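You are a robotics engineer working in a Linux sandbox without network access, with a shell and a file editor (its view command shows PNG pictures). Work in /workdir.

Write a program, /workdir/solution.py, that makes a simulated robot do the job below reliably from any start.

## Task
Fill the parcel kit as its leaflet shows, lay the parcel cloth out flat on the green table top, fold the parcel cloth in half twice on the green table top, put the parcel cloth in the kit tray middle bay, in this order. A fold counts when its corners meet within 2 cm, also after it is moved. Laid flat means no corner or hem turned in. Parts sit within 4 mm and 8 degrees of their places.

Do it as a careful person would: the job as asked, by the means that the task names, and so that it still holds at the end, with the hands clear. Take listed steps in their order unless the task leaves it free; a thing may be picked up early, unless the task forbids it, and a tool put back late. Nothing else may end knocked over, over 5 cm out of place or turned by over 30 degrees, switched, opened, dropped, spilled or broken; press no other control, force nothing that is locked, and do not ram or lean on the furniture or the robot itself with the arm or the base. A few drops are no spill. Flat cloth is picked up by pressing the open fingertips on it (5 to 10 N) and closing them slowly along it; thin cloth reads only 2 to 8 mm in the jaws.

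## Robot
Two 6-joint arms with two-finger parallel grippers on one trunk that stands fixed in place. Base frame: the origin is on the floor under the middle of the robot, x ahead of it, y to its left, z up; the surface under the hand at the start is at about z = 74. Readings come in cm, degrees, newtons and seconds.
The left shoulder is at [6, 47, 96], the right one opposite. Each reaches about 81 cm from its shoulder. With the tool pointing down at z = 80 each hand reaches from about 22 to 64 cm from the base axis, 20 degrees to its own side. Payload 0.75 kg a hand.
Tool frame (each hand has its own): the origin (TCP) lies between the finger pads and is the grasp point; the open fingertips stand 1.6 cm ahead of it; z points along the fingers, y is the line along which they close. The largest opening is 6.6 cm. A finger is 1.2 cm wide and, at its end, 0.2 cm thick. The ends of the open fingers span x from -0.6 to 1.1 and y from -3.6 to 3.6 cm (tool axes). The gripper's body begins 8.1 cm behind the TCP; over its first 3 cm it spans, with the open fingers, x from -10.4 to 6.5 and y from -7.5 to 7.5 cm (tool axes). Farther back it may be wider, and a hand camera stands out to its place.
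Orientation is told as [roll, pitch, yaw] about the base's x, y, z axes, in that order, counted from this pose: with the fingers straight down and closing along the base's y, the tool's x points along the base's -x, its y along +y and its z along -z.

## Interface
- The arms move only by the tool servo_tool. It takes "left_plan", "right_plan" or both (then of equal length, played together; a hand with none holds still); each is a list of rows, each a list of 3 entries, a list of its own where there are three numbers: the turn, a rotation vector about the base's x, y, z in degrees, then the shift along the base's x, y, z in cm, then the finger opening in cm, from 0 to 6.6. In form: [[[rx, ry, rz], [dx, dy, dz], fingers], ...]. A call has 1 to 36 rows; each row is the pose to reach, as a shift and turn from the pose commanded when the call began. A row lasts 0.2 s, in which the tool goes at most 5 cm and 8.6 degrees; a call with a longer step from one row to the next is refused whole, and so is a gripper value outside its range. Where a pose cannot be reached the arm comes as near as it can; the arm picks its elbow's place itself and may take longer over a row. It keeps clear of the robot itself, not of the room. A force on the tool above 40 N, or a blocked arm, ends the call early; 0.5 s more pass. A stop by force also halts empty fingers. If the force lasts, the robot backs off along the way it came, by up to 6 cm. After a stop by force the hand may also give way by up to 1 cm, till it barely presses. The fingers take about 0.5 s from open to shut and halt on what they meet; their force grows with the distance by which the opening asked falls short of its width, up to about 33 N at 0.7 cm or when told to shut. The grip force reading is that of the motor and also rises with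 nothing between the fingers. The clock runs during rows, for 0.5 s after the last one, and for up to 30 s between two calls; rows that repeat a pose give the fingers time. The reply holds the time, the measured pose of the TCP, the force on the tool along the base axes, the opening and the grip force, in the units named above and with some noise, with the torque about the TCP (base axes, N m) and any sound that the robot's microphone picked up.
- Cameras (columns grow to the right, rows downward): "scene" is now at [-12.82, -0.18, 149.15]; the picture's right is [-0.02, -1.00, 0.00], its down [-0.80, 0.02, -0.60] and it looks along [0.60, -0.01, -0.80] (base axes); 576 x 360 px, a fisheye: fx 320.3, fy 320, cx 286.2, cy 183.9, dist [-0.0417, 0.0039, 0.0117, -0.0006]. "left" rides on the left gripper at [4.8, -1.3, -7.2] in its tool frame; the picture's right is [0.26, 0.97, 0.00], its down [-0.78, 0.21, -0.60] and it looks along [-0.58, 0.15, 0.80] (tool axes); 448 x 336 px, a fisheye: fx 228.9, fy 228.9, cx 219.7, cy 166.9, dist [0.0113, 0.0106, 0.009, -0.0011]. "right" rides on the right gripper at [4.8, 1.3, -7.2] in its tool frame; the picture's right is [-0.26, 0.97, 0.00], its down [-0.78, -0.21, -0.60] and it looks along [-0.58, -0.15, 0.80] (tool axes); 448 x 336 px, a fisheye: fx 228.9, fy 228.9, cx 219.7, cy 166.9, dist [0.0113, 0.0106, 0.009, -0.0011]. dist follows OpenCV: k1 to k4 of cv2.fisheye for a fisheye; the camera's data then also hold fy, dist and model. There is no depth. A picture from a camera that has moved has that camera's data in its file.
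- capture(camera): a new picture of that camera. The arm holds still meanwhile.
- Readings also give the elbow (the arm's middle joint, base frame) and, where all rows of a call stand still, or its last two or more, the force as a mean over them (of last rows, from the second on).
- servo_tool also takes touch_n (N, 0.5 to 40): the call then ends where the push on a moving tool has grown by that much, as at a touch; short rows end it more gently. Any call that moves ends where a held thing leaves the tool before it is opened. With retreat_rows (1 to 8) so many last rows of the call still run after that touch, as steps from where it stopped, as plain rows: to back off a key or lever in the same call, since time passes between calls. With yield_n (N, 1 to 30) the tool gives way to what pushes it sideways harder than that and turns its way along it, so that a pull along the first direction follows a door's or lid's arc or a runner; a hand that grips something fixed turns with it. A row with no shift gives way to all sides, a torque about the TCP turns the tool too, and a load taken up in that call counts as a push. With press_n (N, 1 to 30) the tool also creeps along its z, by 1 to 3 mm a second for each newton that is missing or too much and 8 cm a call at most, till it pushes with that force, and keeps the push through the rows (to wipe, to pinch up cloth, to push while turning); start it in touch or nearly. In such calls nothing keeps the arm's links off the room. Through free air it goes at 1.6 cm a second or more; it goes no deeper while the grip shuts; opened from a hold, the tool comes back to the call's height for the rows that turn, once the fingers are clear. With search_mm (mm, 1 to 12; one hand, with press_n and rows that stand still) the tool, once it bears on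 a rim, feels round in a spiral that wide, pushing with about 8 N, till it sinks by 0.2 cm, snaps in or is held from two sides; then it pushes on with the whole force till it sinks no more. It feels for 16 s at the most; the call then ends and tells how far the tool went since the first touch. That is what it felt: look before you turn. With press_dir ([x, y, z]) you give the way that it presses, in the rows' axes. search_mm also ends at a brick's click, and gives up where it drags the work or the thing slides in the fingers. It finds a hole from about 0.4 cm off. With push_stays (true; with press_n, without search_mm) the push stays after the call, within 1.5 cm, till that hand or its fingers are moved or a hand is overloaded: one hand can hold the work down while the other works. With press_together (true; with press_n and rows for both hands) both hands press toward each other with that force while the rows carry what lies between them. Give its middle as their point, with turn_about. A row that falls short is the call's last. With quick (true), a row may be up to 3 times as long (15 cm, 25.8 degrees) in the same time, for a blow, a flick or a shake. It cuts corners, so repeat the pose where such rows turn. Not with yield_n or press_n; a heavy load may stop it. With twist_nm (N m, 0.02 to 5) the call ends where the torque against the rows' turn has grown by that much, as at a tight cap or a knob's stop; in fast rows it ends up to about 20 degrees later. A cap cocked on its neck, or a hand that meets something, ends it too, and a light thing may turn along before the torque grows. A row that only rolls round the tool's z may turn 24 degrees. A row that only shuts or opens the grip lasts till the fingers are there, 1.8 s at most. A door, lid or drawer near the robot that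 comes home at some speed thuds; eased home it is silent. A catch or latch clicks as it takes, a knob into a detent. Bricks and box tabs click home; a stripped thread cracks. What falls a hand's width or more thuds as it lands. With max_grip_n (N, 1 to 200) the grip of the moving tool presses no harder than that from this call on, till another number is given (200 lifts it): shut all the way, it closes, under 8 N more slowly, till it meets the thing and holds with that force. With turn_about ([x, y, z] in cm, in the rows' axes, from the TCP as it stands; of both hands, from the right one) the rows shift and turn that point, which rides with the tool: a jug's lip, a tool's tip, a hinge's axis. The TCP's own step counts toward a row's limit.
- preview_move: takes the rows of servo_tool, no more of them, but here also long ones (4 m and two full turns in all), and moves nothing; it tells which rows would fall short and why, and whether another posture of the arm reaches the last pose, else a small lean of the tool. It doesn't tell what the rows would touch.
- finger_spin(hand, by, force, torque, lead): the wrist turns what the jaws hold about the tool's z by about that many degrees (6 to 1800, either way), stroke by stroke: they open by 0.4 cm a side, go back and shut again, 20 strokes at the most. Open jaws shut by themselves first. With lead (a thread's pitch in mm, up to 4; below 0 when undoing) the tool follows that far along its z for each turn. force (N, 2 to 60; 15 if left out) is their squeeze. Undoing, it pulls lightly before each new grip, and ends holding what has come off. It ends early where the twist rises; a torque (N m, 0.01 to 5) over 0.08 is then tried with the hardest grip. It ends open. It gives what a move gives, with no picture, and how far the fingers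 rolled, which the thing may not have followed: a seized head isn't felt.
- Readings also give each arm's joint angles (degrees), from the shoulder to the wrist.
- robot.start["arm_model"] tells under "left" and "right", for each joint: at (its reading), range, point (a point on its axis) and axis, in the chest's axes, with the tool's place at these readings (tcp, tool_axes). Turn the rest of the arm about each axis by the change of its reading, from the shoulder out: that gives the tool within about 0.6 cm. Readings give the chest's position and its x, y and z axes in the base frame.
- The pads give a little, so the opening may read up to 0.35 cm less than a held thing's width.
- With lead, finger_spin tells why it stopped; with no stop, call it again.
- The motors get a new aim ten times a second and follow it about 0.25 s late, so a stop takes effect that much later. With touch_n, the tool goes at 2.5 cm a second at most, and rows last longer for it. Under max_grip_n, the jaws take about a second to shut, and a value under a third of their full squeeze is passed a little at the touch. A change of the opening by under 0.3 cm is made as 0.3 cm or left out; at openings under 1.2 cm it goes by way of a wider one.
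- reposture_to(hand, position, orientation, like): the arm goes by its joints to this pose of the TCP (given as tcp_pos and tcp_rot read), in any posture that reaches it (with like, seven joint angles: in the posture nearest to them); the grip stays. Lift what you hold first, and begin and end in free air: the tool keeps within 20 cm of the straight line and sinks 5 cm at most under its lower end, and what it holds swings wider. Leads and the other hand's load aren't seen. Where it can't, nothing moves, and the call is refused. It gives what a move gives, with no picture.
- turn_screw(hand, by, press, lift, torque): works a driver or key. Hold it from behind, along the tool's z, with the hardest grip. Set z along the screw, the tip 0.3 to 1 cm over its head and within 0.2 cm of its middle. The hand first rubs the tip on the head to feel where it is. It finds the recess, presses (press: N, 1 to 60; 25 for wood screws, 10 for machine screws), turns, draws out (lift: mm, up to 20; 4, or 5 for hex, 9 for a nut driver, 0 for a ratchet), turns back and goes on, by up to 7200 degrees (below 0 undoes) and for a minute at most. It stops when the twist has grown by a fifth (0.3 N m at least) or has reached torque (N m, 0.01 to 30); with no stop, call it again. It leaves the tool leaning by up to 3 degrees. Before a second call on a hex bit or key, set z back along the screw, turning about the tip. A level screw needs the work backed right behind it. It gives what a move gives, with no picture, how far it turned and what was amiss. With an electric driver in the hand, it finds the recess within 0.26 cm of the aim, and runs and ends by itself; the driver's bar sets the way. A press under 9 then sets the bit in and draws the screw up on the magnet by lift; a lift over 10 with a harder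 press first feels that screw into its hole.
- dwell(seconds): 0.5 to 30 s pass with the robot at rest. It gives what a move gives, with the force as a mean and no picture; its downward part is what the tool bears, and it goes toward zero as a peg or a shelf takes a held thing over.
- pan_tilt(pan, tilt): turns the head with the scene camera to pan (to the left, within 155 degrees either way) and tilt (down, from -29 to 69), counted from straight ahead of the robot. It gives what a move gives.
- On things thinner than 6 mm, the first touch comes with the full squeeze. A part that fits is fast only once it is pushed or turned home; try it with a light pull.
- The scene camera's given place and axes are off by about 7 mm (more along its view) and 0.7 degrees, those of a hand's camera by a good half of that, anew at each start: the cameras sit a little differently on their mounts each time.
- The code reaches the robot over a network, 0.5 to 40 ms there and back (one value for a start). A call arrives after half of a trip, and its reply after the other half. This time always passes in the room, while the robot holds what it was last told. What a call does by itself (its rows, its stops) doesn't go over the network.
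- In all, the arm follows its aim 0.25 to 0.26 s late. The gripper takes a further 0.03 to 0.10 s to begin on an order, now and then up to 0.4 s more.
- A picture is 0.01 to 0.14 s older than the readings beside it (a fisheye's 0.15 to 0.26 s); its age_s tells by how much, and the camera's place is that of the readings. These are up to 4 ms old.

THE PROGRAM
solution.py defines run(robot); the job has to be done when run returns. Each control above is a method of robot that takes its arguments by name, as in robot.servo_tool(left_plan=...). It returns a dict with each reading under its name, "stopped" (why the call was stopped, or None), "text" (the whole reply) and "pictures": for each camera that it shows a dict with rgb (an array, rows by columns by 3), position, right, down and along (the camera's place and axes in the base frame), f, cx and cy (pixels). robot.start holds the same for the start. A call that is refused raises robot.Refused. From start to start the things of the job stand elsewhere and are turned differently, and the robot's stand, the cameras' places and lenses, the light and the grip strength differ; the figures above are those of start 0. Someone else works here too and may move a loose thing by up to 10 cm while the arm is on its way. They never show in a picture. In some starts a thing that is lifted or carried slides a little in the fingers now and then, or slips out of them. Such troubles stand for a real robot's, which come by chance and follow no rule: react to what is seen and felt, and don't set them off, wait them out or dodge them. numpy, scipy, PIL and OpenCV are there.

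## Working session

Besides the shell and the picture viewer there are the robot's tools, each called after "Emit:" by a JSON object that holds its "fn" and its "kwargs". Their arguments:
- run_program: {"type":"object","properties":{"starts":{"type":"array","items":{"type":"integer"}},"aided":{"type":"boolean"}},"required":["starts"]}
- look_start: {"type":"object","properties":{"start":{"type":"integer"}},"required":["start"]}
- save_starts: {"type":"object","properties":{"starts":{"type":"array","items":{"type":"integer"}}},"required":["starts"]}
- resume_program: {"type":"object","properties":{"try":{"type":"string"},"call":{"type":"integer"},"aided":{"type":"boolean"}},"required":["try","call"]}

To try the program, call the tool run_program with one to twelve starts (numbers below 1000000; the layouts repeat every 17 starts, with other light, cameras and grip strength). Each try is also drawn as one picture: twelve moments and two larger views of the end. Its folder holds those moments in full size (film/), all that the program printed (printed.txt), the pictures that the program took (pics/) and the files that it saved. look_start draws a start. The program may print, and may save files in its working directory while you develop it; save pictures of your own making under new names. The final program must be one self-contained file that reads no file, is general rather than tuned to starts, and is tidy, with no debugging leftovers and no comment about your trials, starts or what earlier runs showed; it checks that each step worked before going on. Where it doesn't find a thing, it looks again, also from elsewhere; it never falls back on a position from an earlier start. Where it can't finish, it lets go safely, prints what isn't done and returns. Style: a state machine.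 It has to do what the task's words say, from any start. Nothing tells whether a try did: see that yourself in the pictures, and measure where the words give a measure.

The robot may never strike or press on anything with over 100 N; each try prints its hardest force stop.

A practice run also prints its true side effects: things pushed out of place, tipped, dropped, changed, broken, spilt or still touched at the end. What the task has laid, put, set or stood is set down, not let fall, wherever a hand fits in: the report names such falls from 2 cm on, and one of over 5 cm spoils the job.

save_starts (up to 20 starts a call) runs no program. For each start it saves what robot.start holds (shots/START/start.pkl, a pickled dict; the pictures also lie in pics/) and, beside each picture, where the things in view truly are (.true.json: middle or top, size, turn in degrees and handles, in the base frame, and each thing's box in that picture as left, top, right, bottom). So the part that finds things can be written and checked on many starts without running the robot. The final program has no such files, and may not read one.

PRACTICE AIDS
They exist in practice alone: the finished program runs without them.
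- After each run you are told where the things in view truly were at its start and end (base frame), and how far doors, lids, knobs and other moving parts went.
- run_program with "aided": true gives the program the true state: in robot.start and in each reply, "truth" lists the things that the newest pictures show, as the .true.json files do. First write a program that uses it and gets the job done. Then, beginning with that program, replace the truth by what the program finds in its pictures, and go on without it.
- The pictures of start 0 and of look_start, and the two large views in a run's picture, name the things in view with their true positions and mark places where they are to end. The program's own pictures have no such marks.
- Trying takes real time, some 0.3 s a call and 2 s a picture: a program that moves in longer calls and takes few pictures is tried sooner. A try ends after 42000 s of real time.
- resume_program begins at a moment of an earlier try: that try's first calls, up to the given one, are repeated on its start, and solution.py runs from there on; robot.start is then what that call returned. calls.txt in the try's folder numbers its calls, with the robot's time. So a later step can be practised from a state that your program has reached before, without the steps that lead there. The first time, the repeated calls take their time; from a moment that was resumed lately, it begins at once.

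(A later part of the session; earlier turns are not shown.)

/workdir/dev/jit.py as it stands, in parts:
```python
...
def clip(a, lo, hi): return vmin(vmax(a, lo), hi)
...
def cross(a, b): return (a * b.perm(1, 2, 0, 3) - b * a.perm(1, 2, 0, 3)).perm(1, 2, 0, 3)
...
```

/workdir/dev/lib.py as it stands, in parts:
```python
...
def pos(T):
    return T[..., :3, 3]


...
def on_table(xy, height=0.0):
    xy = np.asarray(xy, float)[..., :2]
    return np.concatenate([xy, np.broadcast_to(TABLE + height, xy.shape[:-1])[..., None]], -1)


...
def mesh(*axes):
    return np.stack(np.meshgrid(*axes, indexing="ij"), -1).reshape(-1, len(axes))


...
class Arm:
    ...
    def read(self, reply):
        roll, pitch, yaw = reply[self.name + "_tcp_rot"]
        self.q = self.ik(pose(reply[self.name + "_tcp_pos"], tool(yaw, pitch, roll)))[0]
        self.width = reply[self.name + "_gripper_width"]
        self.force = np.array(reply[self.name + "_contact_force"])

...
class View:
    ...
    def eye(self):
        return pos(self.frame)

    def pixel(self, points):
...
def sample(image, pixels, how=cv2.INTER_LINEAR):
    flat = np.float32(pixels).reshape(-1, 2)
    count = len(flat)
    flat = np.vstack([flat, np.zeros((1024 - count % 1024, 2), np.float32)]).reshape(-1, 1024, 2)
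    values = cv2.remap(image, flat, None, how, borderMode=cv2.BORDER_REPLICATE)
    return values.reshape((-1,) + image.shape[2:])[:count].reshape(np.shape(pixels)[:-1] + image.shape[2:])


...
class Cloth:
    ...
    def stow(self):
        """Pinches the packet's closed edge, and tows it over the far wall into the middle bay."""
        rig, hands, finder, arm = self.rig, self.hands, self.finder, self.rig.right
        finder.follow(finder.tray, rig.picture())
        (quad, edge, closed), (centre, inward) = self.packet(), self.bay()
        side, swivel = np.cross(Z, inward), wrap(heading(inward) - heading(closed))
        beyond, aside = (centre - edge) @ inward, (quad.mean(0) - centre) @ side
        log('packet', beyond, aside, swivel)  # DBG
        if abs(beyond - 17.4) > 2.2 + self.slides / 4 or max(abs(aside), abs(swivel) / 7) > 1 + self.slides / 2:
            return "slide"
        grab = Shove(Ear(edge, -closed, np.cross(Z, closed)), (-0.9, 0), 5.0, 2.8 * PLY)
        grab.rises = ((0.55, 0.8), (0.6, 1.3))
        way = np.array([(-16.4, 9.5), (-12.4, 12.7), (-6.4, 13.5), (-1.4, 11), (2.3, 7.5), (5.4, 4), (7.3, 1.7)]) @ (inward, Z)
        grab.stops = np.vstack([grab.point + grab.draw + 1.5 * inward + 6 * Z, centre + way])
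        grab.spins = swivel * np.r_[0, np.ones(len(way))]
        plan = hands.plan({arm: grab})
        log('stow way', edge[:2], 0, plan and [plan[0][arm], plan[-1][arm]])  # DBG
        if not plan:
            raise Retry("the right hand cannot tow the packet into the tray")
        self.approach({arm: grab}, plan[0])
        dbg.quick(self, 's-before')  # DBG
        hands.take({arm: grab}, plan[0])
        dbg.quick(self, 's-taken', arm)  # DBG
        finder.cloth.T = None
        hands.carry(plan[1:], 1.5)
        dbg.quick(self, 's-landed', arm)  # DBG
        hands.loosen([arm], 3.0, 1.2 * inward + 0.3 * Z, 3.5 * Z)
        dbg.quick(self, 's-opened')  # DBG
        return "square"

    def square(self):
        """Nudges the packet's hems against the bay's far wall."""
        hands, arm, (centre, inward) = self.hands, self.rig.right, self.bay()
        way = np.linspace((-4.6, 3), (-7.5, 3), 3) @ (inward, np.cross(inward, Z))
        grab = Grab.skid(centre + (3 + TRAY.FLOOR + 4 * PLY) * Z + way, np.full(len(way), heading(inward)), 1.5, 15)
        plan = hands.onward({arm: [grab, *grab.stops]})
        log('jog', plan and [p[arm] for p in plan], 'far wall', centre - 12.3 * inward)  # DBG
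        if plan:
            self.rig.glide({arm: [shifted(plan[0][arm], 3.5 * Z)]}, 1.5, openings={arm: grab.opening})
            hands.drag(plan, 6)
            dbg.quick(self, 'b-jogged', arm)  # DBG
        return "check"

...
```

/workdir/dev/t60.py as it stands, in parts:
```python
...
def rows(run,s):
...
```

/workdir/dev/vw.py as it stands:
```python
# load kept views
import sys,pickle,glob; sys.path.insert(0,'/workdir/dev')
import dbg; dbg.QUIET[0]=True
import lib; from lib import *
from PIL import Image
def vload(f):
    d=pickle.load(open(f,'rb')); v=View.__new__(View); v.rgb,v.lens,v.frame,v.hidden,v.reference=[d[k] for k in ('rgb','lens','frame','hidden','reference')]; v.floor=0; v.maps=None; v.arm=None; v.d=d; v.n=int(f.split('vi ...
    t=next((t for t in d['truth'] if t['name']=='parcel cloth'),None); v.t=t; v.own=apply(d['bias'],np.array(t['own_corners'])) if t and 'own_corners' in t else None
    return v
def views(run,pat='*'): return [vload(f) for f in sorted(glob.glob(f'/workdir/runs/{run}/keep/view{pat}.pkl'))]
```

View /workdir/pics/t103.png

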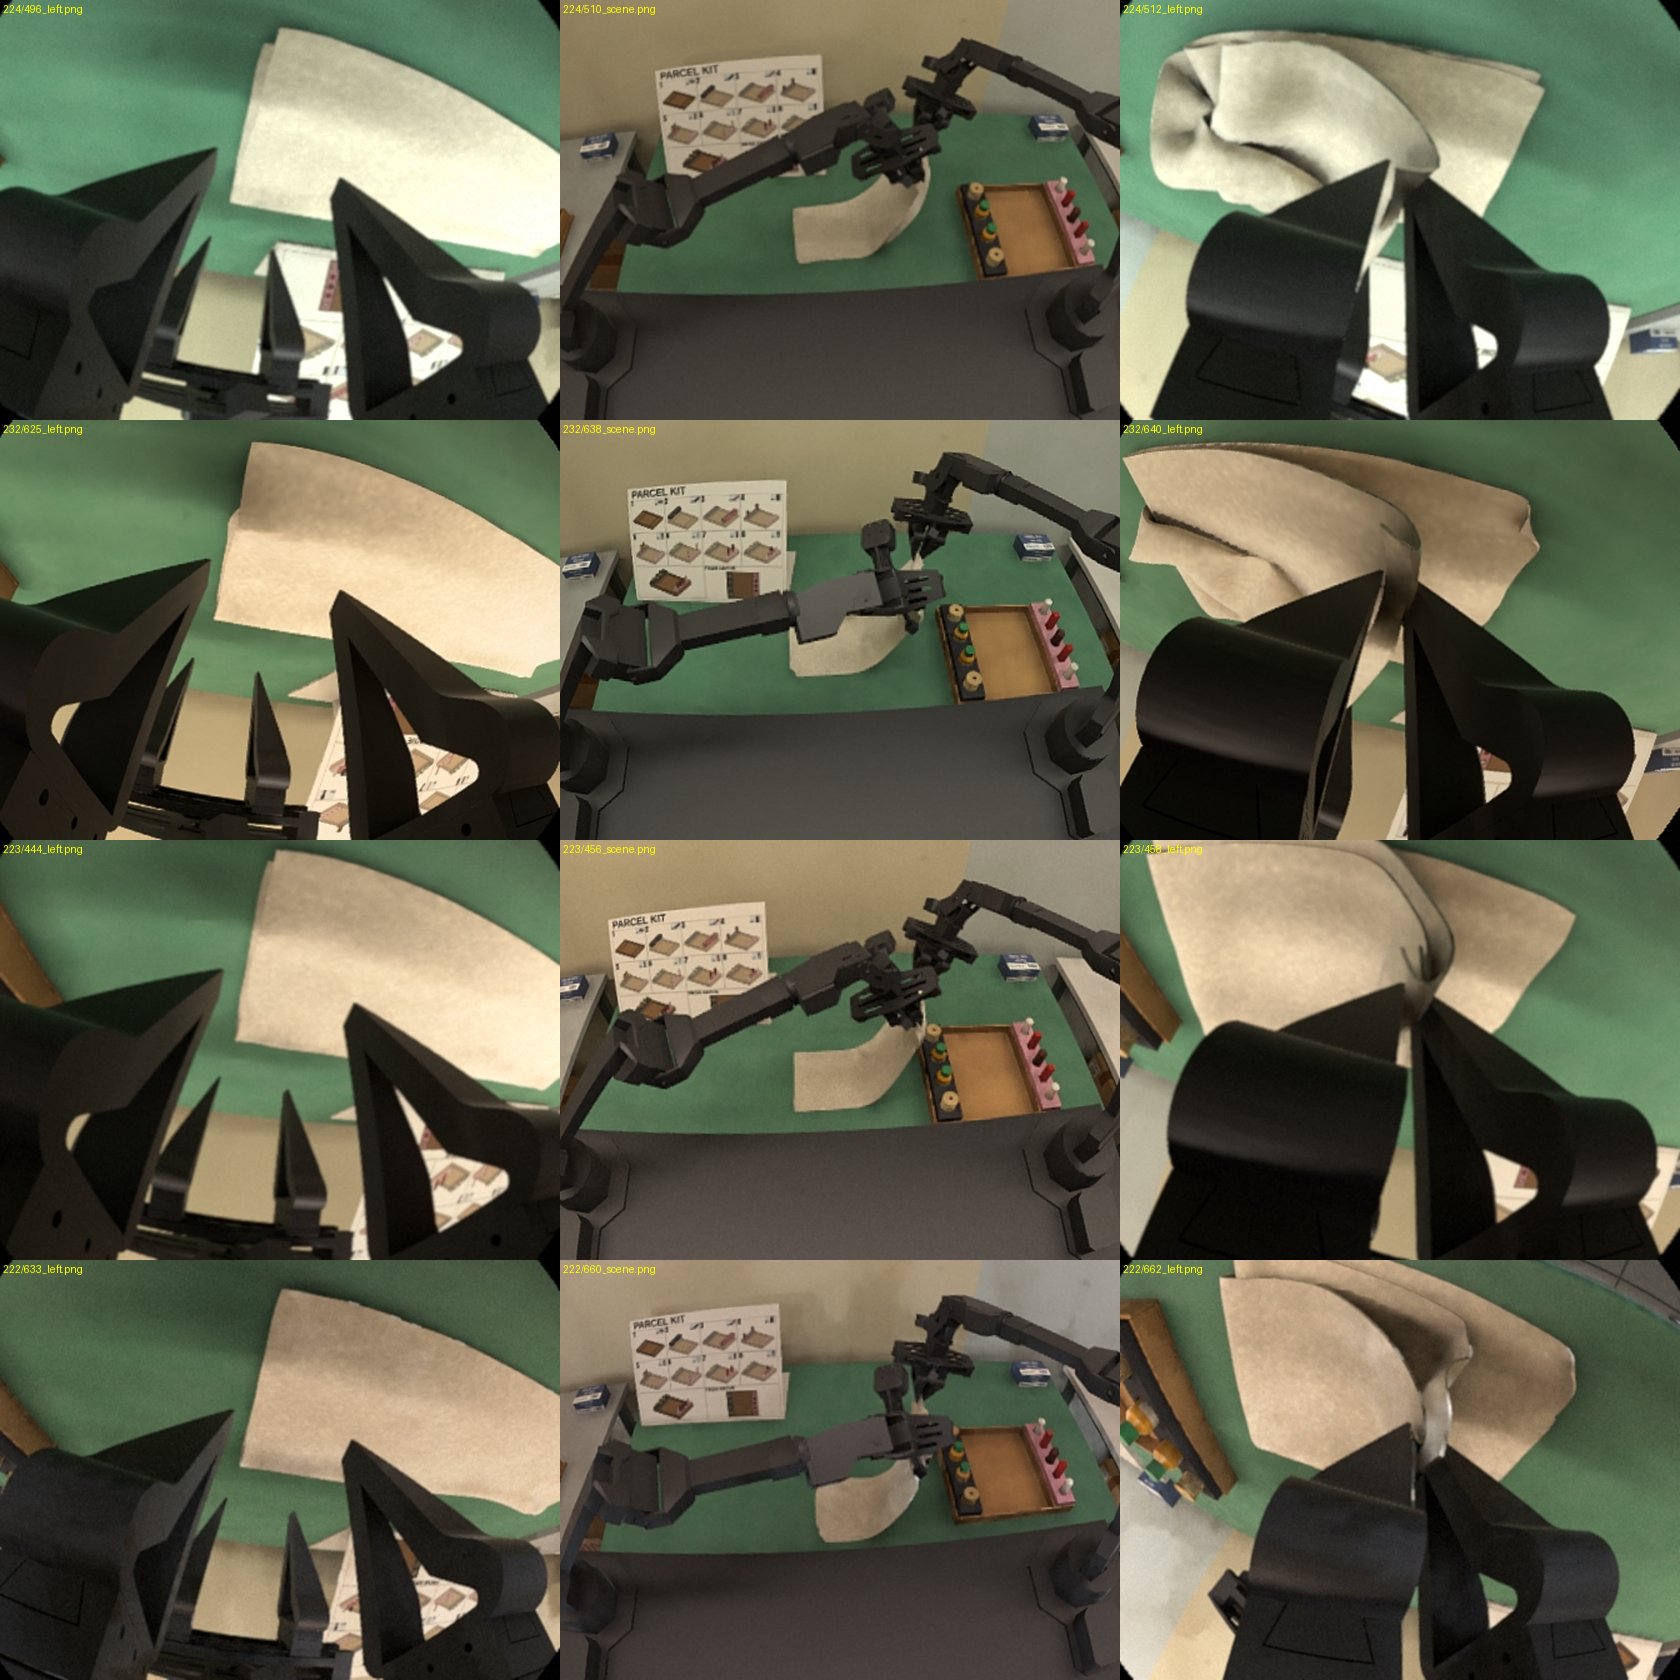

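```bash
cd /workdir; for d in runs/033_start2*; do echo $d $(grep -E "\] did " $d/log.txt | awk '{printf "%s%s:%d ", substr($4,1,4), ($5=="min"?"":substr($5,1,1)), $NF}' | sed 's/insp:[0-9]* //g; s/take:[0-9]* //g; s/pass[a-z]*:[0-9]* //g' | cut -c1-330); done; cat dev/dbg.py | head -150
```

```text
runs/033_start204 wake:0 cali:4 surv:4 seat:11 seat:17 seat:20 setd:22 seat:24 seat:27 seat:30 seat:32 setd:34 seat:37 setd:40 seat:43 setd:45 seat:49 setd:51 seat:55 drawo:62 pull:65 pull:70 pull:73 pull:76 slan:80 pull:83 slan:86 pull:89 slan:92
runs/033_start206 wake:0 cali:4 surv:4 seat:10 seat:16 seat:20 setd:22 seat:24 seat:26 seat:28 seat:30 setd:32 seat:35 setd:37 seat:39 setd:41 seat:44 seat:47 drawo:54 pull:59 pull:64 slan:67 fold:77 foldo:94
runs/033_start208 wake:0 cali:4 surv:4 seat:10 seat:17 seat:19 seat:22 seat:24 seat:26 seat:28 seat:31 setd:33 seat:37 setd:39 seat:42 seat:45 drawo:46 spre:46 fetc:58 pull:64 pull:69 pull:73 fold:83 foldo:98
runs/033_start210 wake:0 cali:4 surv:4 seat:10 seat:17 seat:19 setd:21 seat:24 seat:26 seat:29 seat:30 seat:33 setd:36 seat:38 setd:41 seat:44 seat:46 drawo:53 pull:57 pull:62 pull:66 pull:69 wipe:72 pull:75 fold:82 foldo:99
runs/033_start212 wake:0 cali:4 surv:4 seat:11 seat:18 seat:20 seat:23 seat:25 seat:28 seat:30 seat:33 setd:35 seat:38 setd:40 seat:43 seat:45 drawo:54 rega:56 pull:62 rega:63 pull:67 rega:69 pull:73 spre:86
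runs/033_start213 wake:0 cali:4 surv:4 seat:11 seat:18 seat:20 setd:22 seat:25 seat:28 seat:30 seat:32 seat:35 setd:38 seat:41 setd:43 seat:47 seat:50 drawo:57 pull:62 pull:67 pull:71 pull:75 spre:89
runs/033_start214 wake:0 cali:4 surv:5 seat:11 seat:17 seat:20 seat:23 reco:26 seat:28 seat:30 seat:33 setd:35 seat:39 setd:42 seat:45 seat:48 drawo:55 pull:60 pull:65 pull:69 pull:73 wipe:78 pull:81 pull:85
runs/033_start215 wake:0 cali:4 surv:4 seat:12 seat:19 seat:21 setd:23 seat:26 seat:28 seat:30 seat:33 seat:36 setd:39 seat:43 setd:45 seat:49 seat:53 drawo:60 pull:65 pull:69 pull:73 rega:74 wipe:80 pull:83 pull:85
runs/033_start216 wake:0 cali:4 surv:4 seat:10 seat:16 seat:19 setd:21 seat:24 seat:26 seat:29 seat:31 seat:33 setd:35 seat:38 reco:40 setd:42 seat:45 seat:48 drawo:56 pull:60 pull:65 pull:69 pull:72 wipe:78 pull:81 pull:84
runs/033_start217 wake:0 cali:4 surv:4 seat:10 seat:17 seat:20 reco:22 seat:25 seat:27 seat:29 seat:31 seat:34 setd:36 seat:39 setd:41 seat:45 seat:48 drawo:57 pull:62 pull:66 pull:70 pull:74 wipe:82 wipe:85 slan:89 fold:96
runs/033_start219 wake:0 cali:4 surv:4 seat:10 seat:17 seat:20 setd:21 seat:24 seat:26 seat:28 seat:30 seat:33 setd:34 seat:37 setd:42 seat:45 seat:48 drawo:58 pull:63 pull:68 pull:72 pull:76 spre:91 slan:94
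runs/033_start220 wake:0 cali:4 surv:4 seat:11 seat:17 seat:19 setd:21 seat:23 seat:25 seat:28 seat:30 seat:32 setd:34 seat:37 setd:39 seat:42 seat:45 drawo:53 pull:57 pull:62 slan:65 fold:77 foldo:94
import numpy as np, pickle, cv2, time, os
from PIL import Image
np.set_printoptions(suppress=True,linewidth=220,precision=2)
QUIET=[False]; ECHO=[False]; STATE={'t':0,'n':0}
def fmt(a):
    if isinstance(a,np.ndarray) and a.shape==(4,4):
        return 'P(%.2f %.2f %.2f|x %.1f|z %.3f %.3f %.3f)'%(*a[:3,3],np.degrees(np.arctan2(a[1,0],a[0,0])),*a[:3,2])
    if isinstance(a,(float,np.floating)): return '%.2f'%a
    if isinstance(a,(list,tuple)): return '('+' '.join(fmt(x) for x in a)+')'
    return str(a)
def log(*a):
    s='[%d %.0f] '%(STATE['n'],STATE['t'])+' '.join(fmt(x) for x in a)
    if ECHO[0]: print(s)
    elif not QUIET[0]:
        with open('log.txt','a') as f: f.write(s+'\n')
def keep(name,obj):
    if ECHO[0] or QUIET[0]: return
    os.makedirs('keep',exist_ok=True)
    pickle.dump(obj,open('keep/%s.pkl'%name,'wb'))
def overlay(view,items=(),z=1):
    im=view.rgb.copy(); im[view.hidden>0]=im[view.hidden>0]//2+np.uint8([0,0,50])
    im=cv2.resize(im,None,fx=z,fy=z,interpolation=cv2.INTER_CUBIC)
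    for k,it in enumerate(items):
        P=it[0].edges(it[1],view.eye)[0] if isinstance(it,tuple) else np.reshape(it,(-1,3))
        for u in (view.pixel(P)+.5)*z-.5: cv2.circle(im,(int(round(u[0])),int(round(u[1]))),1 if isinstance(it,tuple) else 2,[(0,255,255),(255,255,0),(255,0,255)][k%3],-1)
    return im
def snap(name,view,items=()):
    if ECHO[0] or QUIET[0]: return
    os.makedirs('dbg',exist_ok=True)
    im=view if isinstance(view,np.ndarray) else overlay(view,items,2)
    Image.fromarray(im).save('dbg/%04d_%s.jpg'%(STATE['n'],name.replace(' ','_')),quality=90)
def truth(thing):
    """the true entry nearest to a thing's supposed middle, as text"""
    try:
        T=thing.T;m=thing.middle if hasattr(thing.shape,'length') else T[:3,3]-T[:3,2]*thing.shape.half[2]
        t=min((t for t in STATE['truth'] if t['name']==thing.shape.name),key=lambda t:np.linalg.norm(t['centre']-m))
        return 'mine-true %s true %s yaw %s tilt %s'%((m-t['centre']).round(2),t['centre'],t.get('yaw'),t.get('tilt'))
    except Exception as e: return ''
def _shared(G): return {k:v for k,v in G.items() if k in ('TRAY','BLACK','PINK','REEL','BOTTLE','CANDLE','WAX','SEAL','LEAFLET')}
def checkpoint(job,state,G):
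    if ECHO[0] or QUIET[0]: return
    ids={id(v):k for k,v in _shared(G).items()};ids[id(job.rig.robot)]='robot'
    class P(pickle.Pickler):
        def persistent_id(s,o):
            if isinstance(o,type) and G.get(o.__name__) is o: return 'class '+o.__name__
            return ids.get(id(o))
        def reducer_override(s,o):
            if type(o).__name__=='View': return (object.__new__,(type(o),),dict(o.__dict__,maps=None))
            return NotImplemented
    os.makedirs('keep',exist_ok=True)
    P(open('keep/ck%04d.pkl'%STATE['n'],'wb'),2).dump((job,state,dict(STATE)))
def restore(path,robot,G):
    class U(pickle.Unpickler):
        def persistent_load(s,k): return robot if k=='robot' else G[k[6:]] if k.startswith('class ') else G[k]
    job,state,st=U(open(path,'rb')).load();STATE.update(st)
    import glob; fs=glob.glob(os.path.dirname(path)+'/view*.pkl')
    if fs: BIAS[0]=pickle.load(open(sorted(fs)[-1],'rb'))['bias']
    return job,state
def resumed(robot,G):
    """(job,state) if this run is a resume; dev/resume.json maps 'time' of the moment to a checkpoint"""
    import glob,json
    if robot.start.get('time',0)<1: return None
    best=None
    for d in open('/workdir/dev/resume.txt').read().split():
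        for l in open(f'/workdir/runs/{d}/log.txt'):
            if ' CHECKPOINT ' in l:
                w=l.split();k=w.index('CHECKPOINT');miss=abs(float(w[k+2])-robot.start['left_tcp_pos'][0])+abs(float(w[k+3])-robot.start['right_tcp_pos'][1])+abs(float(w[k+4])-robot.start['time'])/20
                if best is None or miss<=best[0]: best=(miss,f'/workdir/runs/{d}/keep/ck%04d.pkl'%int(w[k+1]))
    job,state=restore(best[1],robot,G);log('resumed',best)
    return job,state
def mark(job,state,G):
    log('STATE',state,'CHECKPOINT',STATE['n'],job.rig.left.fk(job.rig.left.q)[0,3],job.rig.right.fk(job.rig.right.q)[1,3],float(STATE['t']))
    checkpoint(job,state,G)
# ---- cloth
V={}; BIAS=[np.eye(4)]
def tc():
    return next((t for t in STATE.get('truth') or [] if t['name']=='parcel cloth'),None)
def own():
    t=tc(); return None if not t or 'own_corners' not in t else np.array(t['own_corners'])@BIAS[0][:3,:3].T+BIAS[0][:3,3]
def view(c,v,name='v'):
    if ECHO[0] or QUIET[0]: return
    name+='-'+(v.arm.name if v.arm else 'scene'); snap(name,v.rgb)
    if V.get('keep'): keep('view%04d_%s'%(STATE['n'],name),dict(rgb=v.rgb,lens=v.lens,frame=v.frame,hidden=v.hidden,reference=v.reference,arm=v.arm and v.arm.name,truth=STATE.get('truth') or [],tcps=[b.tcp for b in c.rig.arms],bias=BIAS[0],tray=c.rig.things[0].T,leaflet=c.rig.things[3].T))
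def status(name):
    C=own()
    if C is not None:
        D=np.linalg.norm(C[:,None]-C,axis=-1)
        log('TRUE',name,C.round(2).tolist(),'open',tc()['lies_open'],'top',tc()['top_z'],'d01 %.1f d32 %.1f d03 %.1f d12 %.1f max %.1f'%(D[0,1],D[3,2],D[0,3],D[1,2],D.max()))
def shots(c,name):
    if not V.get('shots'): return
    for a in [a for a in c.rig.arms if a.tcp[0,3]>18 and abs(a.tcp[1,3])<56][:2]+[None]*(name!='pinched'): view(c,c.rig.picture(a),name)
    status(name); log('widths',[a.width for a in c.rig.arms],[a.tcp[:3,3] for a in c.rig.arms])
def crease(c,across):
    C=own()
    if C is None: return ''
    out=[]
    for a,b in (c.rig.arms,c.rig.arms[::-1]):
        p,q=[x.tcp[:3,:3]@(.25,0,1.6)+x.tcp[:3,3] for x in (a,b)]; d=(C-p)@across; near=np.linalg.norm(C-p,axis=1)<np.linalg.norm(C-q,axis=1)
        out.append(d[near].round(2).tolist())
    return 'true offsets %s'%out
def outline(c,vs):
    status('look')
    if ECHO[0] or QUIET[0]: return
    o=c.outline; m=o.middle; H=27; st=H/195; g=np.arange(H,-H,-st)[:390]; P=np.stack(np.meshgrid(g+m[0],g+m[1],[74.15],indexing='ij'),-1)[:,:,0]; acc=0;w=0
    for v in vs:
        k=v.sees(P)*(1/np.linalg.norm(P-v.eye,axis=-1))**8; u=v.pixel(P).astype(np.float32); acc=acc+k[...,None]*cv2.remap(v.rgb,u[...,0],u[...,1],cv2.INTER_LINEAR); w=w+k
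    im=np.ascontiguousarray(np.uint8(acc/(w[...,None]+1e-40))); U=lambda p:(int(round((m[1]+H-p[1])/st)),int(round((m[0]+H-p[0])/st)))
    for p,s in zip(o.rim,o.sure): cv2.circle(im,U(p),0,(0,0,255) if s else (255,0,255))
    for k,p in enumerate(own() if own() is not None else []): cv2.circle(im,U(p),2,(255,0,0),-1); cv2.putText(im,str(k),U(p-(2,0,0)),0,.4,(255,0,0),1)
    for k in o.corners()[:6]:
        a=np.radians(k.inward); cv2.line(im,U(k.point),U(k.point+2.3*np.array([np.cos(a),np.sin(a),0])),(0,255,255),1); cv2.putText(im,'%d'%(100*k.score),U(k.point+(1,0,0)),0,.45,(255,255,0),1)
    cv2.putText(im,'%.0f %.0f'%tuple(m[:2]),(300,385),0,.45,(255,255,255),1); snap('top',im)
def behind(corner,folds,share):
    """the true verdict, where there is one"""
    C=own()
    if C is None or not V.get('true behind'): return share
    near=C[np.argsort(np.linalg.norm(C[:,:2]-corner[:2],axis=1))[:2*folds]]
    low=near[:,2].min()<75.6; log('true behind',low,near[:,2]); return float(low)
def quick(c,name,arm=None,corner=None):
    "perhaps one hand picture, and the true tips"
    if not V.get('quick'): return
    if arm: view(c,c.rig.picture(arm),name)
    C=own(); nm=np.linalg.norm
    if C is None: return
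    D=nm(C[:,None]-C,axis=-1); H=nm(C[:,None,:2]-C[:,:2],axis=-1); P=np.array([.25,0,1.6])
    near=[(a.name[0],k,t.round(1).tolist()) for a in c.rig.arms for k in range(4) for t in [a.tcp[:3,:3].T@(C[k]-a.tcp[:3,3])-P] if nm(t)<8 and a.width<3]
    log('XP',name,'spread %.1f (3d %.1f)'%(H.max(),D.max()),'rel',(C-np.r_[C[:,:2].mean(0),74]).round(1).tolist(),'mean',C.mean(0)[:2],*(['corner',corner[:2]] if corner is not None else []),*(['tool',near,[a.width for a in c.rig.arms]] if near else []))
    return H.max()
def scene(c,name):
    if V.get('quick'): view(c,c.rig.picture(),name); quick(c,name)
def trace(rig,name):
    C=own() if V.get('trace') and name=='servo_tool' and not (ECHO[0] or QUIET[0]) else None
    if C is not None:
        import json
        with open('trace.txt','a') as f: f.write(json.dumps([STATE['n'],C.round(2).tolist(),[(a.tcp[:3,:3]@(.25,0,1.6)+a.tcp[:3,3]).round(2).tolist()+[a.width] for a in rig.arms],tc()['lies_open']])+'\n')
RR=np.array([(-14.6,20.6),(14.6,20.6),(14.6,-20.6),(-14.6,-20.6)])
def errors(C):
    "how far each true corner lies inward of the best rectangle: (across, along)"
    best=None; C=C[:,:2]; norm=lambda a:np.linalg.norm(a,axis=-1)
    for M in (RR,RR*(1,-1)):
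        for drop in (None,0,1,2,3):
            k=[i for i in range(4) if i!=drop]; a=M[k]-M[k].mean(0); b=C[k]-C[k].mean(0)
            t=np.arctan2((a[:,0]*b[:,1]-a[:,1]*b[:,0]).sum(),(a*b).sum()); Q=np.array([[np.cos(t),-np.sin(t)],[np.sin(t),np.cos(t)]])
            d=((M-M[k].mean(0))@Q.T+C[k].mean(0)-C)@Q*np.sign(M); s=np.minimum(norm(d),1.2).sum()
            if best is None or s<best[0]: best=(s,d)
    return best[1]
def verdict(c,fault):
    C=own()
    if C is None or ECHO[0] or QUIET[0]: return fault
    if c.folds:
```

```bash
cd /workdir/dev; cat > t104.py <<'EOF'
from vw import *
import os
T=[]
for r in ('029_start127','029_start132','031_start136','031_start137','031_start141','031_start146','031_start165','032_start199'):
    row=[]
    for pat in ('s-landed','b-jogged','check'):
        fs=sorted(glob.glob(f'/workdir/runs/{r}/keep/view*{pat}*.pkl'))
        if not fs: row.append(np.zeros((260,260,3),np.uint8)); continue
        v=vload(fs[-1]); tr=v.d['tray']; o=tr[:3,0]*np.sign(tr[0,0]); sd=np.cross(Z,o); c=on_table(pos(tr))
        g=mesh(np.arange(15,2,-.05),np.arange(12,-1,-.05)); P=c+g[:,:1]*o+g[:,1:]*sd+1.2*Z
        im=sample(v.rgb,v.pixel(P)).reshape(260,260,3).copy()
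        f=im.astype(np.float32); im=np.uint8(np.clip((f/np.percentile(f,90))**2*230,0,255))
        for k,p in enumerate(v.own):
            q=v.eye+(p-v.eye)*(75.2-v.eye[2])/(p[2]-v.eye[2])-c
            cv2.circle(im,(int((12-q@sd)/.05),int((15-q@o)/.05)),2,[(255,0,0),(0,255,0),(0,0,255),(255,0,255)][k],-1)
        e=v.eye-c; cv2.putText(im,'%s %s %.0f %.0f %.0f'%(r[-3:],pat[:3],e@o,e@sd,e[2]),(2,255),0,.4,(0,255,255),1)
        row.append(im)
    T.append(np.hstack(row))
Image.fromarray(np.vstack([np.hstack(T[i:i+2]) for i in range(0,8,2)])).save('../pics/t104.png')
EOF
python3 t104.py
```

```text
(no output)
```

View /workdir/pics/t104.png

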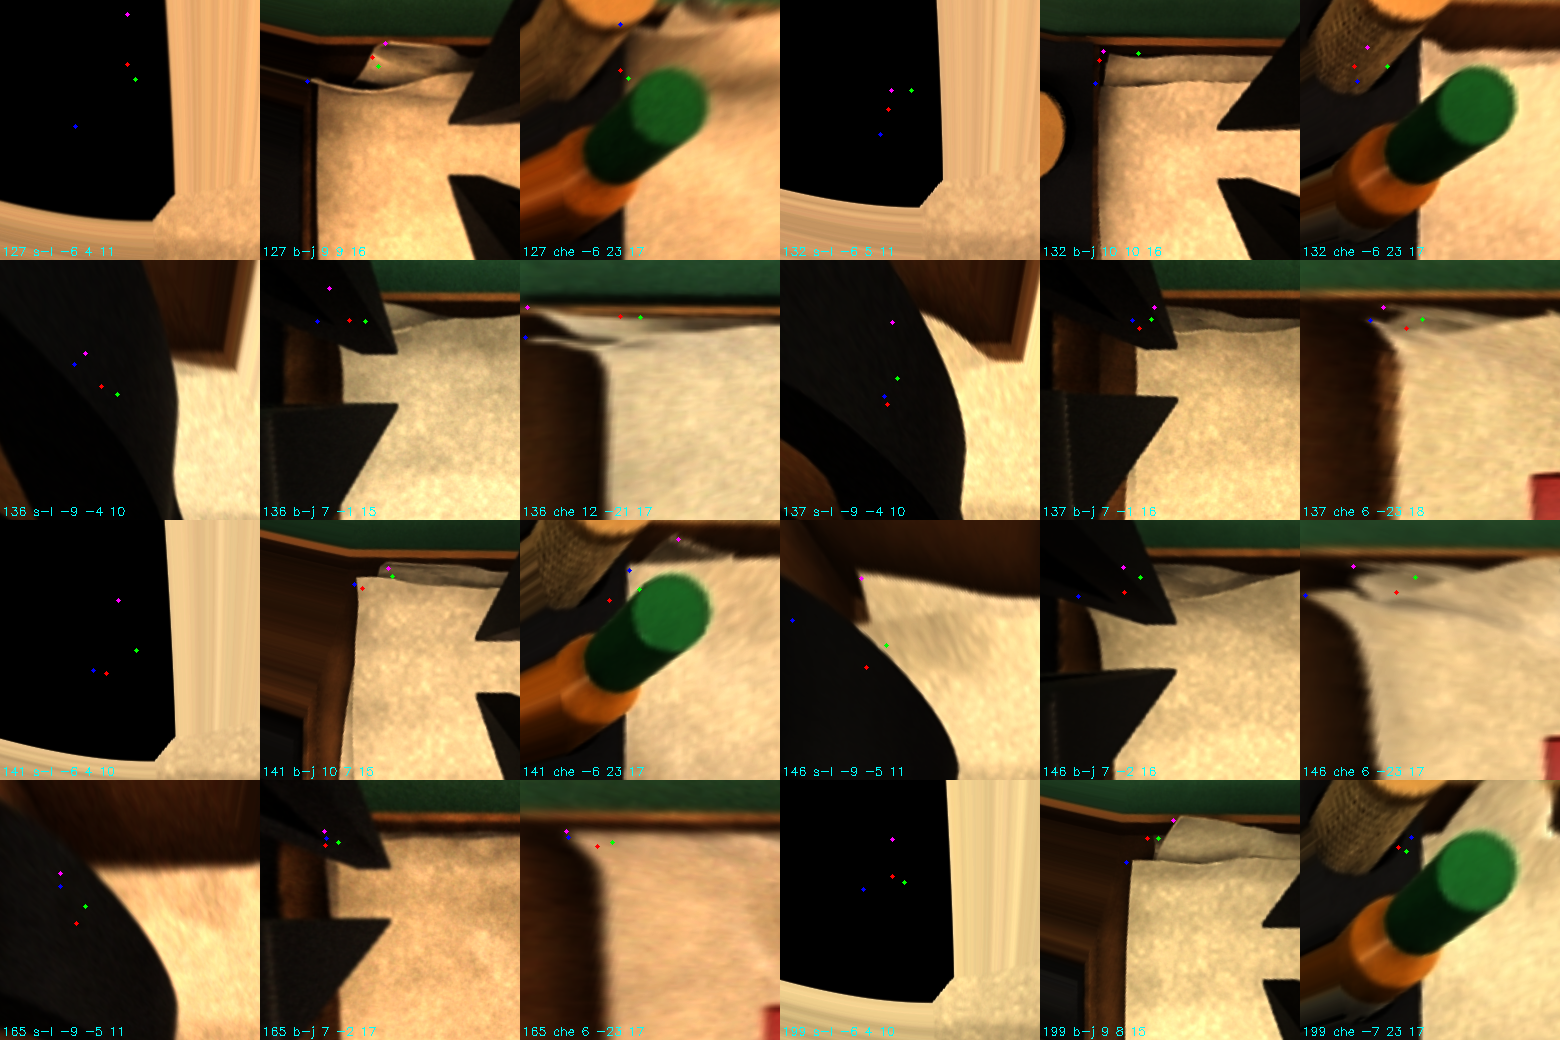

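```bash
cd /workdir/dev; cat > t105.py <<'EOF'
import sys,glob,pickle,re,numpy as np,json
from t60 import rows
np.set_printoptions(suppress=True,linewidth=250,precision=1,floatmode='fixed',sign=' ')
nm=np.linalg.norm
for d in sorted(glob.glob('/workdir/runs/03[0-3]_start*')+glob.glob('/workdir/runs/02[6-9]_start*')):
    run,s=d.split('/')[-1].split('_start')
    try: R=rows(run,s)
    except Exception: continue
    G={r[0]:r for r in R}
    if 'f-released' not in G: continue
    L=open(d+'/log.txt').read()
    B=[np.array(json.loads(x)) for x in re.findall(r'TRUE before fold \((.*?)\) open',L.replace(') (','),('))] if 0 else None
    l=[x for x in L.split('\n') if 'TRUE before fold' in x][-1]
    C=np.array([float(x) for x in re.findall(r'-?\d+\.\d+',l.split('open')[0])]).reshape(4,3)
    along=(C[0]+C[1]-C[2]-C[3])[:2]; along/=nm(along)
    sh=[(C[1]-C[0])[:2]@along,(C[2]-C[3])[:2]@along]
    F=G['f-released'][2]; a=(F[0]-F[3])[:2]; a/=nm(a)
    o='flat shear %s  strip %s'%(np.array(sh),np.array([(F[1]-F[0])[:2]@a,(F[2]-F[3])[:2]@a]))
    for n in ('taken','folded','wiped'):
        if n in G and n!='taken':
            P=G[n][2]; o+='  %s c1,c3,c2 %s'%(n,(P[[1,3,2]]-P[0])[:,:2]@a)
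    st=re.findall(r'STATE (\S+)',L); st=[x for x in st if x in('pull','slant','wipe','turn','spread')]
    print(run,s,o,''.join(x[0:2] for x in st[-4:]))
EOF
python3 t105.py
```

```text
026 111 flat shear [-2.9 -4.2]  strip [-1.6 -2.2]  folded c1,c3,c2 [-1.5 -1.8 -2.7]  wiped c1,c3,c2 [-1.4 -1.8 -0.1] pusppupu
026 112 flat shear [-0.7  0.3]  strip [-1.1  0.2]  folded c1,c3,c2 [ -0.7   1.3 -10.6]  wiped c1,c3,c2 [-0.7  2.0 -8.0] sppupupu
026 114 flat shear [-1.1 -1.6]  strip [-0.3 -0.3]  folded c1,c3,c2 [-0.3  0.3 -2.3]  wiped c1,c3,c2 [-0.3  0.7 -0.8] pupupupu
026 115 flat shear [-0.6  0.4]  strip [ 0.0  0.0]  folded c1,c3,c2 [ 0.5  1.3  0.2]  wiped c1,c3,c2 [ 0.4  2.1  1.2] pupupusp
026 116 flat shear [ 0.6  0.5]  strip [-0.2 -0.2]  folded c1,c3,c2 [-0.2  0.1 -2.0]  wiped c1,c3,c2 [-0.1  0.6 -0.2] pupupupu
026 117 flat shear [-1.0 -0.4]  strip [-0.8 -0.7]  folded c1,c3,c2 [-0.7 -3.0 -4.1]  wiped c1,c3,c2 [-0.6  3.7  3.5] pupupusp
026 120 flat shear [-0.8  0.1]  strip [-0.9  0.4]  folded c1,c3,c2 [-0.6  2.4 -0.2]  wiped c1,c3,c2 [-0.6  2.7  0.8] pupupupu
026 121 flat shear [ 1.0  0.7]  strip [-0.3 -0.3]  folded c1,c3,c2 [-0.4  0.4 -1.8]  wiped c1,c3,c2 [-0.4  0.6 -0.4] pupu
026 122 flat shear [ 0.6  0.4]  strip [-0.5 -0.6]  folded c1,c3,c2 [-0.5  0.1 -0.9]  wiped c1,c3,c2 [-0.3  1.2  0.7] pupupupu
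029 123 flat shear [ 1.0  0.9]  strip [ 0.3  0.4]  folded c1,c3,c2 [ 0.1  1.8 -0.2]  wiped c1,c3,c2 [ 0.2  2.9  1.3] pupupupu
029 124 flat shear [-0.8 -0.6]  strip [-0.4 -0.1]  folded c1,c3,c2 [-0.1  0.8 -0.7]  wiped c1,c3,c2 [-0.1  1.4  0.4] pupusppu
029 125 flat shear [-0.4 -1.1]  strip [-0.2  0.0]  folded c1,c3,c2 [-0.2  0.7 -1.8]  wiped c1,c3,c2 [-0.2  1.1 -0.2] pupupupu
029 126 flat shear [ 0.9  0.3]  strip [ 0.1  0.1]  folded c1,c3,c2 [ 0.4 -2.3 -3.9]  wiped c1,c3,c2 [ 0.3  5.3  4.1] pupupupu
029 127 flat shear [-0.7 -1.1]  strip [-0.2 -0.1]  folded c1,c3,c2 [-0.4  0.5 -2.5]  wiped c1,c3,c2 [-0.4  1.1 -0.3] pupupupu
029 129 flat shear [-0.4 -0.5]  strip [ 0.1  0.0]  folded c1,c3,c2 [ 0.0  0.1 -2.0]  wiped c1,c3,c2 [ 0.0  0.3 -0.7] pupupupu
029 132 flat shear [ 1.6  0.9]  strip [ 1.0  0.6]  folded c1,c3,c2 [ 0.9  1.2 -0.1]  wiped c1,c3,c2 [ 0.9  1.6  0.2] pupupupu
029 133 flat shear [-0.3 -0.9]  strip [ 0.1 -0.1]  folded c1,c3,c2 [ 0.1  1.0 -1.0]  wiped c1,c3,c2 [ 0.1  1.4  0.5] pupupu
031 136 flat shear [-0.5 -0.7]  strip [-0.1 -0.1]  folded c1,c3,c2 [-0.0  0.3 -1.1]  wiped c1,c3,c2 [-0.1  0.5 -0.4] pupupupu
031 137 flat shear [ 1.1  0.5]  strip [ 0.4  0.4]  folded c1,c3,c2 [ 0.6  2.6  0.0]  wiped c1,c3,c2 [ 0.5  2.4  0.8] pupupupu
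031 138 flat shear [ 0.6  0.5]  strip [ 0.3  0.4]  folded c1,c3,c2 [ 0.4  1.6 -0.3]  wiped c1,c3,c2 [ 0.5  2.4  1.1] pupu
031 139 flat shear [ 1.0  0.6]  strip [ 0.4  0.3]  folded c1,c3,c2 [ 0.4  2.3  0.6]  wiped c1,c3,c2 [ 0.4  2.5  1.0] pupupupu
031 141 flat shear [ 0.5  0.3]  strip [ 0.5  0.3]  folded c1,c3,c2 [ 0.5  2.3 -0.8]  wiped c1,c3,c2 [ 0.5  2.3  0.1] pupupu
031 145 flat shear [-2.7 -2.0]  strip [-1.3 -0.4]  folded c1,c3,c2 [-1.4  1.4 -0.9]  wiped c1,c3,c2 [-1.4  1.9  1.1] wiwipupu
031 146 flat shear [ 1.5  0.9]  strip [ 0.5  0.6]  folded c1,c3,c2 [ 0.8  3.4  0.7]  wiped c1,c3,c2 [ 0.9  3.5  1.6] pupupupu
031 147 flat shear [ 0.9  0.6]  strip [ 0.3  0.3]  folded c1,c3,c2 [ 0.8  2.8  0.0]  wiped c1,c3,c2 [ 0.8  2.8  0.9] pupupupu
031 148 flat shear [-2.2 -1.0]  strip [-1.4 -1.6]  folded c1,c3,c2 [-1.0 -3.9 -1.8]  wiped c1,c3,c2 [-0.8 -2.9 -0.3] pupuwipu
031 151 flat shear [-0.6  0.1]  strip [-1.4 -0.9] puwituwi
031 165 flat shear [-0.5 -1.4]  strip [-0.4 -0.1]  folded c1,c3,c2 [-0.3 -0.6 -2.3]  wiped c1,c3,c2 [-0.3  0.5 -0.3] pupupupu
032 179 flat shear [-2.6 -1.7]  strip [-1.4 -0.1]  folded c1,c3,c2 [-1.3  1.0 -0.8]  wiped c1,c3,c2 [-1.3  1.5  0.3] pusppupu
032 182 flat shear [-0.1 -0.5]  strip [ 0.1 -0.2]  folded c1,c3,c2 [ 0.1  1.0 -1.4]  wiped c1,c3,c2 [ 0.1  1.3 -0.2] sppupusl
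032 199 flat shear [-0.8 -1.3]  strip [-0.2 -0.1]  folded c1,c3,c2 [-0.2  0.5 -1.2]  wiped c1,c3,c2 [-0.2  0.7 -0.1] pupupu
033 206 flat shear [-0.5 -0.7]  strip [-0.2 -0.1]  folded c1,c3,c2 [ 0.1  2.1  0.2]  wiped c1,c3,c2 [ 0.1  2.5  1.0] pupusl
033 208 flat shear [-0.3 -0.9]  strip [-0.3 -0.4]  folded c1,c3,c2 [-0.3  0.1 -1.9]  wiped c1,c3,c2 [-0.3  0.5 -0.3] sppupupu
033 210 flat shear [-0.3 -1.0]  strip [-0.2 -0.3]  folded c1,c3,c2 [-0.1  1.0 -1.0]  wiped c1,c3,c2 [-0.1  1.6  0.6] pupuwipu
033 217 flat shear [-0.4 -1.1]  strip [-0.0 -0.4] puwiwisl
033 220 flat shear [-0.5 -0.7]  strip [ 0.0  0.0]  folded c1,c3,c2 [ 0.0  1.8 -1.7]  wiped c1,c3,c2 [ 0.1  2.0  0.4] pupusl
```

```bash
cd /workdir; sed -n 200,330p src/b_vision.py | grep -n "class Tray" -A62; grep -n "def viewpoint" -A42 src/d_rig.py; grep -n "def glide" -A26 src/d_rig.py; grep -n "def picture" -A22 src/d_rig.py; diff <(grep -n "2 \* length" runs/033_start206/solution.py | cut -d: -f2-) <(grep "2 \* length" src/h_cloth.py)
```

```text
66:class Tray(Slab):
67-    name = "kit tray"
68-    materials = ("wood",)
69-    half = np.array([12.9, 15.6, 1.5])
70-    top = TABLE + 3
71-    SIDE_BAY = 12.57
72-    MIDDLE_BAY = (12.5, 9.45)
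73-    FLOOR = -2.6
74-
75-    def __init__(self):
76-        self.lines = np.vstack(box_edges(0, 12.75, 15.45, 1, 0.6)
77-                               + [line_edge((-12, s * 9.7), (12, s * 9.7), (0, s)) for s in (1, -1)])
78-
79-    def distance(self, points):
80-        bay = box_distance(points - (50 + self.FLOOR) * Z, (*self.MIDDLE_BAY, 50))
81-        return np.maximum(super().distance(points), -bay)
82-
83-    def pieces(self):
84-        """The corners of convex pieces that cover it when it is filled."""
85-        return [mesh((-12.9, 12.9), (-15.6, 15.6), (-3, 0)), mesh((-11, 11), (-14.3, 14.3), (0, 6.6))]
86-
87-    def pattern(self, xy):
88-        beyond = (np.abs(xy) - self.half[:2]).max(-1)
89-        return np.where(beyond < -2, 0.1, np.where(beyond < 0, 1.0, np.where(beyond < 1.5, -1.0, 0.0)))
90-
91-    def respond(self, view, T, profile, width):
92-        """How much each place along each profile looks like the bright top of a thin wall."""
93-        gap = np.clip(np.round(0.55 * width), 3, 9).astype(int)
94-        middle = (profile(-1) + profile(0) + profile(1)) / 3
95-        a, b = (middle[..., :2].sum(-1) - profile(s * gap)[..., :2].sum(-1) for s in (1, -1))
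96-        woody = (middle[..., 0] > 1.08 * middle[..., 1]) & (middle[..., 1] > 1.12 * middle[..., 2])
97-        return woody * np.sqrt(np.maximum(0.8 * np.minimum(a, b) + 0.1 * (a + b), 0) / 12)
98-
99-
100-class Leaflet:
101-    """A board that leans back on a prop; its origin is the middle of its lower edge."""
102-    name = "leaflet"
103-    WIDTH, DEPTH, TOP = 42.0, 19.3, np.array([13.2, 0.0, 26.5])
104-
105-    def distance(self, points):
106-        return np.max([points @ np.cross(unit(self.TOP), Y), points[..., 0] - self.DEPTH,
107-                       box_distance(points[..., 1:], (self.WIDTH / 2, self.TOP[2]))], 0)
108-
109-    def pieces(self):
110-        """The corners of convex pieces that cover it."""
111-        ends = np.linspace(-0.53, 0.53, 5)[:, None, None] * self.WIDTH * Y + [-0.3 * X, self.TOP + Z, self.DEPTH * X]
112-        return [np.vstack(pair) for pair in zip(ends, ends[1:])]
113-
114-    def outline(self, grow):
115-        up, across = unit(self.TOP), np.linspace(-0.48, 0.48, 30)[:, None] * self.WIDTH * Y
116-        sides = [np.linspace(0.05, 0.95, 14)[:, None] * self.TOP + s * (self.WIDTH / 2 + grow) * Y for s in (1, -1)]
117-        return np.vstack([across - grow * up, across[::2] + self.TOP + grow * up] + sides)
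118-
119-    def search(self, views):
120-        """The likeliest pose, and its score: paper inside the outline, and none outside."""
121-        def best(spots, yaws, grow):
122-            poses = pose(on_table(np.repeat(spots, len(yaws), 0)), turn(2, np.tile(yaws, len(spots))))
123-            inner, outer = (apply(poses, self.outline(g)) for g in (-grow, grow))
124-            steps = counts = 0
125-            for view in views:
126-                paper, seen = view.share("white", "cloth", "tinted"), view.sees(inner)
127-                steps += ((sample(paper, view.pixel(inner)) - sample(paper, view.pixel(outer))) * seen).sum(1)
128-                counts += seen.sum(1)
295:    def viewpoint(self, arm, target, distance, yaws=range(-165, 181, 15), pitches=(15, 0, 30, -15, -30, -45),
296-                  rolls=(0,), points=None):
297-        """A tool pose from which the camera has the target, and most of the points, in the free part of its picture."""
298-        angles = mesh(yaws, pitches, rolls)
299-        R = tool(*angles.T)
300-        poses = pose(target - R @ (distance * unit(np.array([-0.25, 0, 1])) + pos(arm.mount)), R)
301-        q, margin = arm.ik(poses)
302-        cost = (np.abs(q - arm.joints).max(1) / 90 + np.abs(angles[:, 1] - pitches[0]) / 30
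303-                + 100 * (margin < 3) + 100 * (self.clearance(arm, poses, loaded=True) < 3))
304-        for k in np.flatnonzero(cost < 100) if points is not None else ():
305-            arm.sight.frame = poses[k] @ arm.mount
306-            cost[k] += 20 * (1 - arm.sight.sees(points).mean())
307-        return poses[cost.argmin()] if cost.min() < 100 else None
308-
309-
310-def apart(one, two):
311-    """The least gap between two sets of balls."""
312-    (a, ra), (b, rb) = one, two
313-    square = (a * a).sum(-1)[..., None] + (b * b).sum(-1)[..., None, :] - 2 * a @ np.swapaxes(b, -1, -2)
314-    return (np.sqrt(np.maximum(square, 0)) - ra[:, None] - rb).min((-1, -2))
315-
316-
125:    def glide(self, stops, step=2.0, force=0, **options):
126-        """Moves the tools in step with each other, each straight through its list of poses, pressing down with any force."""
127-        stops = {arm: [arm.tcp, *poses] for arm, poses in stops.items()}
128-        legs = {arm: [(A, pos(B) - pos(A), rotvec(B[:3, :3] @ A[:3, :3].T)) for A, B in zip(poses, poses[1:])]
129-                for arm, poses in stops.items()}
130-        rows = np.max([[max(norm(shift) / step, norm(spin) / 6, 1e-3) for _, shift, spin in own]
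131-                       for own in legs.values()], 0)
132-        ends = np.r_[0, np.cumsum(rows)]
133-        moments = np.interp(eased(ends[-1]) * ends[-1], ends, np.arange(len(ends)))
134-        paths = {}
135-        for arm, own in legs.items():
136-            index = np.minimum(moments.astype(int), len(own) - 1)
137-            poses = [pose(pos(own[k][0]) + s * own[k][1], rot(s * own[k][2]) @ own[k][0][:3, :3])
138-                     for k, s in zip(index, moments - index)]
139-            paths[arm] = arm.ik(np.array(poses))[0]
140-            if np.abs(np.diff(np.vstack([arm.joints, paths[arm]]), axis=0)).max() > 40:
141-                raise Retry(f"the {arm.name} arm cannot go that way")
142-            if force:
143-                paths[arm] = np.array([arm.pressing(q, force) for q in paths[arm]])
144-        self.must(paths, **options)
145-
146-    def settle(self, arm, T, point=(0, 0, 0), within=0.06):
147-        """Corrects the last bit, until this point of the tool is over its place at T."""
148-        for _ in range(4):
149-            miss = apply(arm.tcp, point) - apply(T, point)
150-            log('settle', miss) if VERBOSE else 0  # DBG
151-            if norm(miss * (1, 1, 0.3)) < within:
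274:    def picture(self, arm=None):
275-        """A view from this arm's camera, or from the head."""
276-        name = arm.name if arm else "scene"
277-        picture = self.call("capture", camera=name)["pictures"][name]
278-        if arm:
279-            view = View(picture, arm.tcp @ arm.mount, self.reference)
280-            view.arm, view.q = arm, arm.q
281-            view.hide_fingers(arm.tcp, arm.width)
282-            if arm.width > OPEN - 0.2:
283-                arm.sight = copy.copy(view)
284-                view.hidden = view.hidden.copy()
285-        else:
286-            self.calibration = self.calibration or Calibration(self.arms, camera_pose(picture))
287-            view = View(picture, self.calibration.scene, self.reference)
288-            self.reference = view.reference
289-        for seen in self.arms:
290-            if seen is not arm:
291-                centres, radii = seen.balls(seen.tcp, seen.width)
292-                view.hide_balls(centres, np.maximum(radii, 0.5))
293-        return view
294-
295-    def viewpoint(self, arm, target, distance, yaws=range(-165, 181, 15), pitches=(15, 0, 30, -15, -30, -45),
296-                  rolls=(0,), points=None):
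1c1
<             shift = tail.tip - ears[rig.left].tip + 0.15 * across - 2 * length * along
---
>             shift = tail.tip - ears[rig.left].tip - 0.1 * across - (2 * length + 0.3) * along
```

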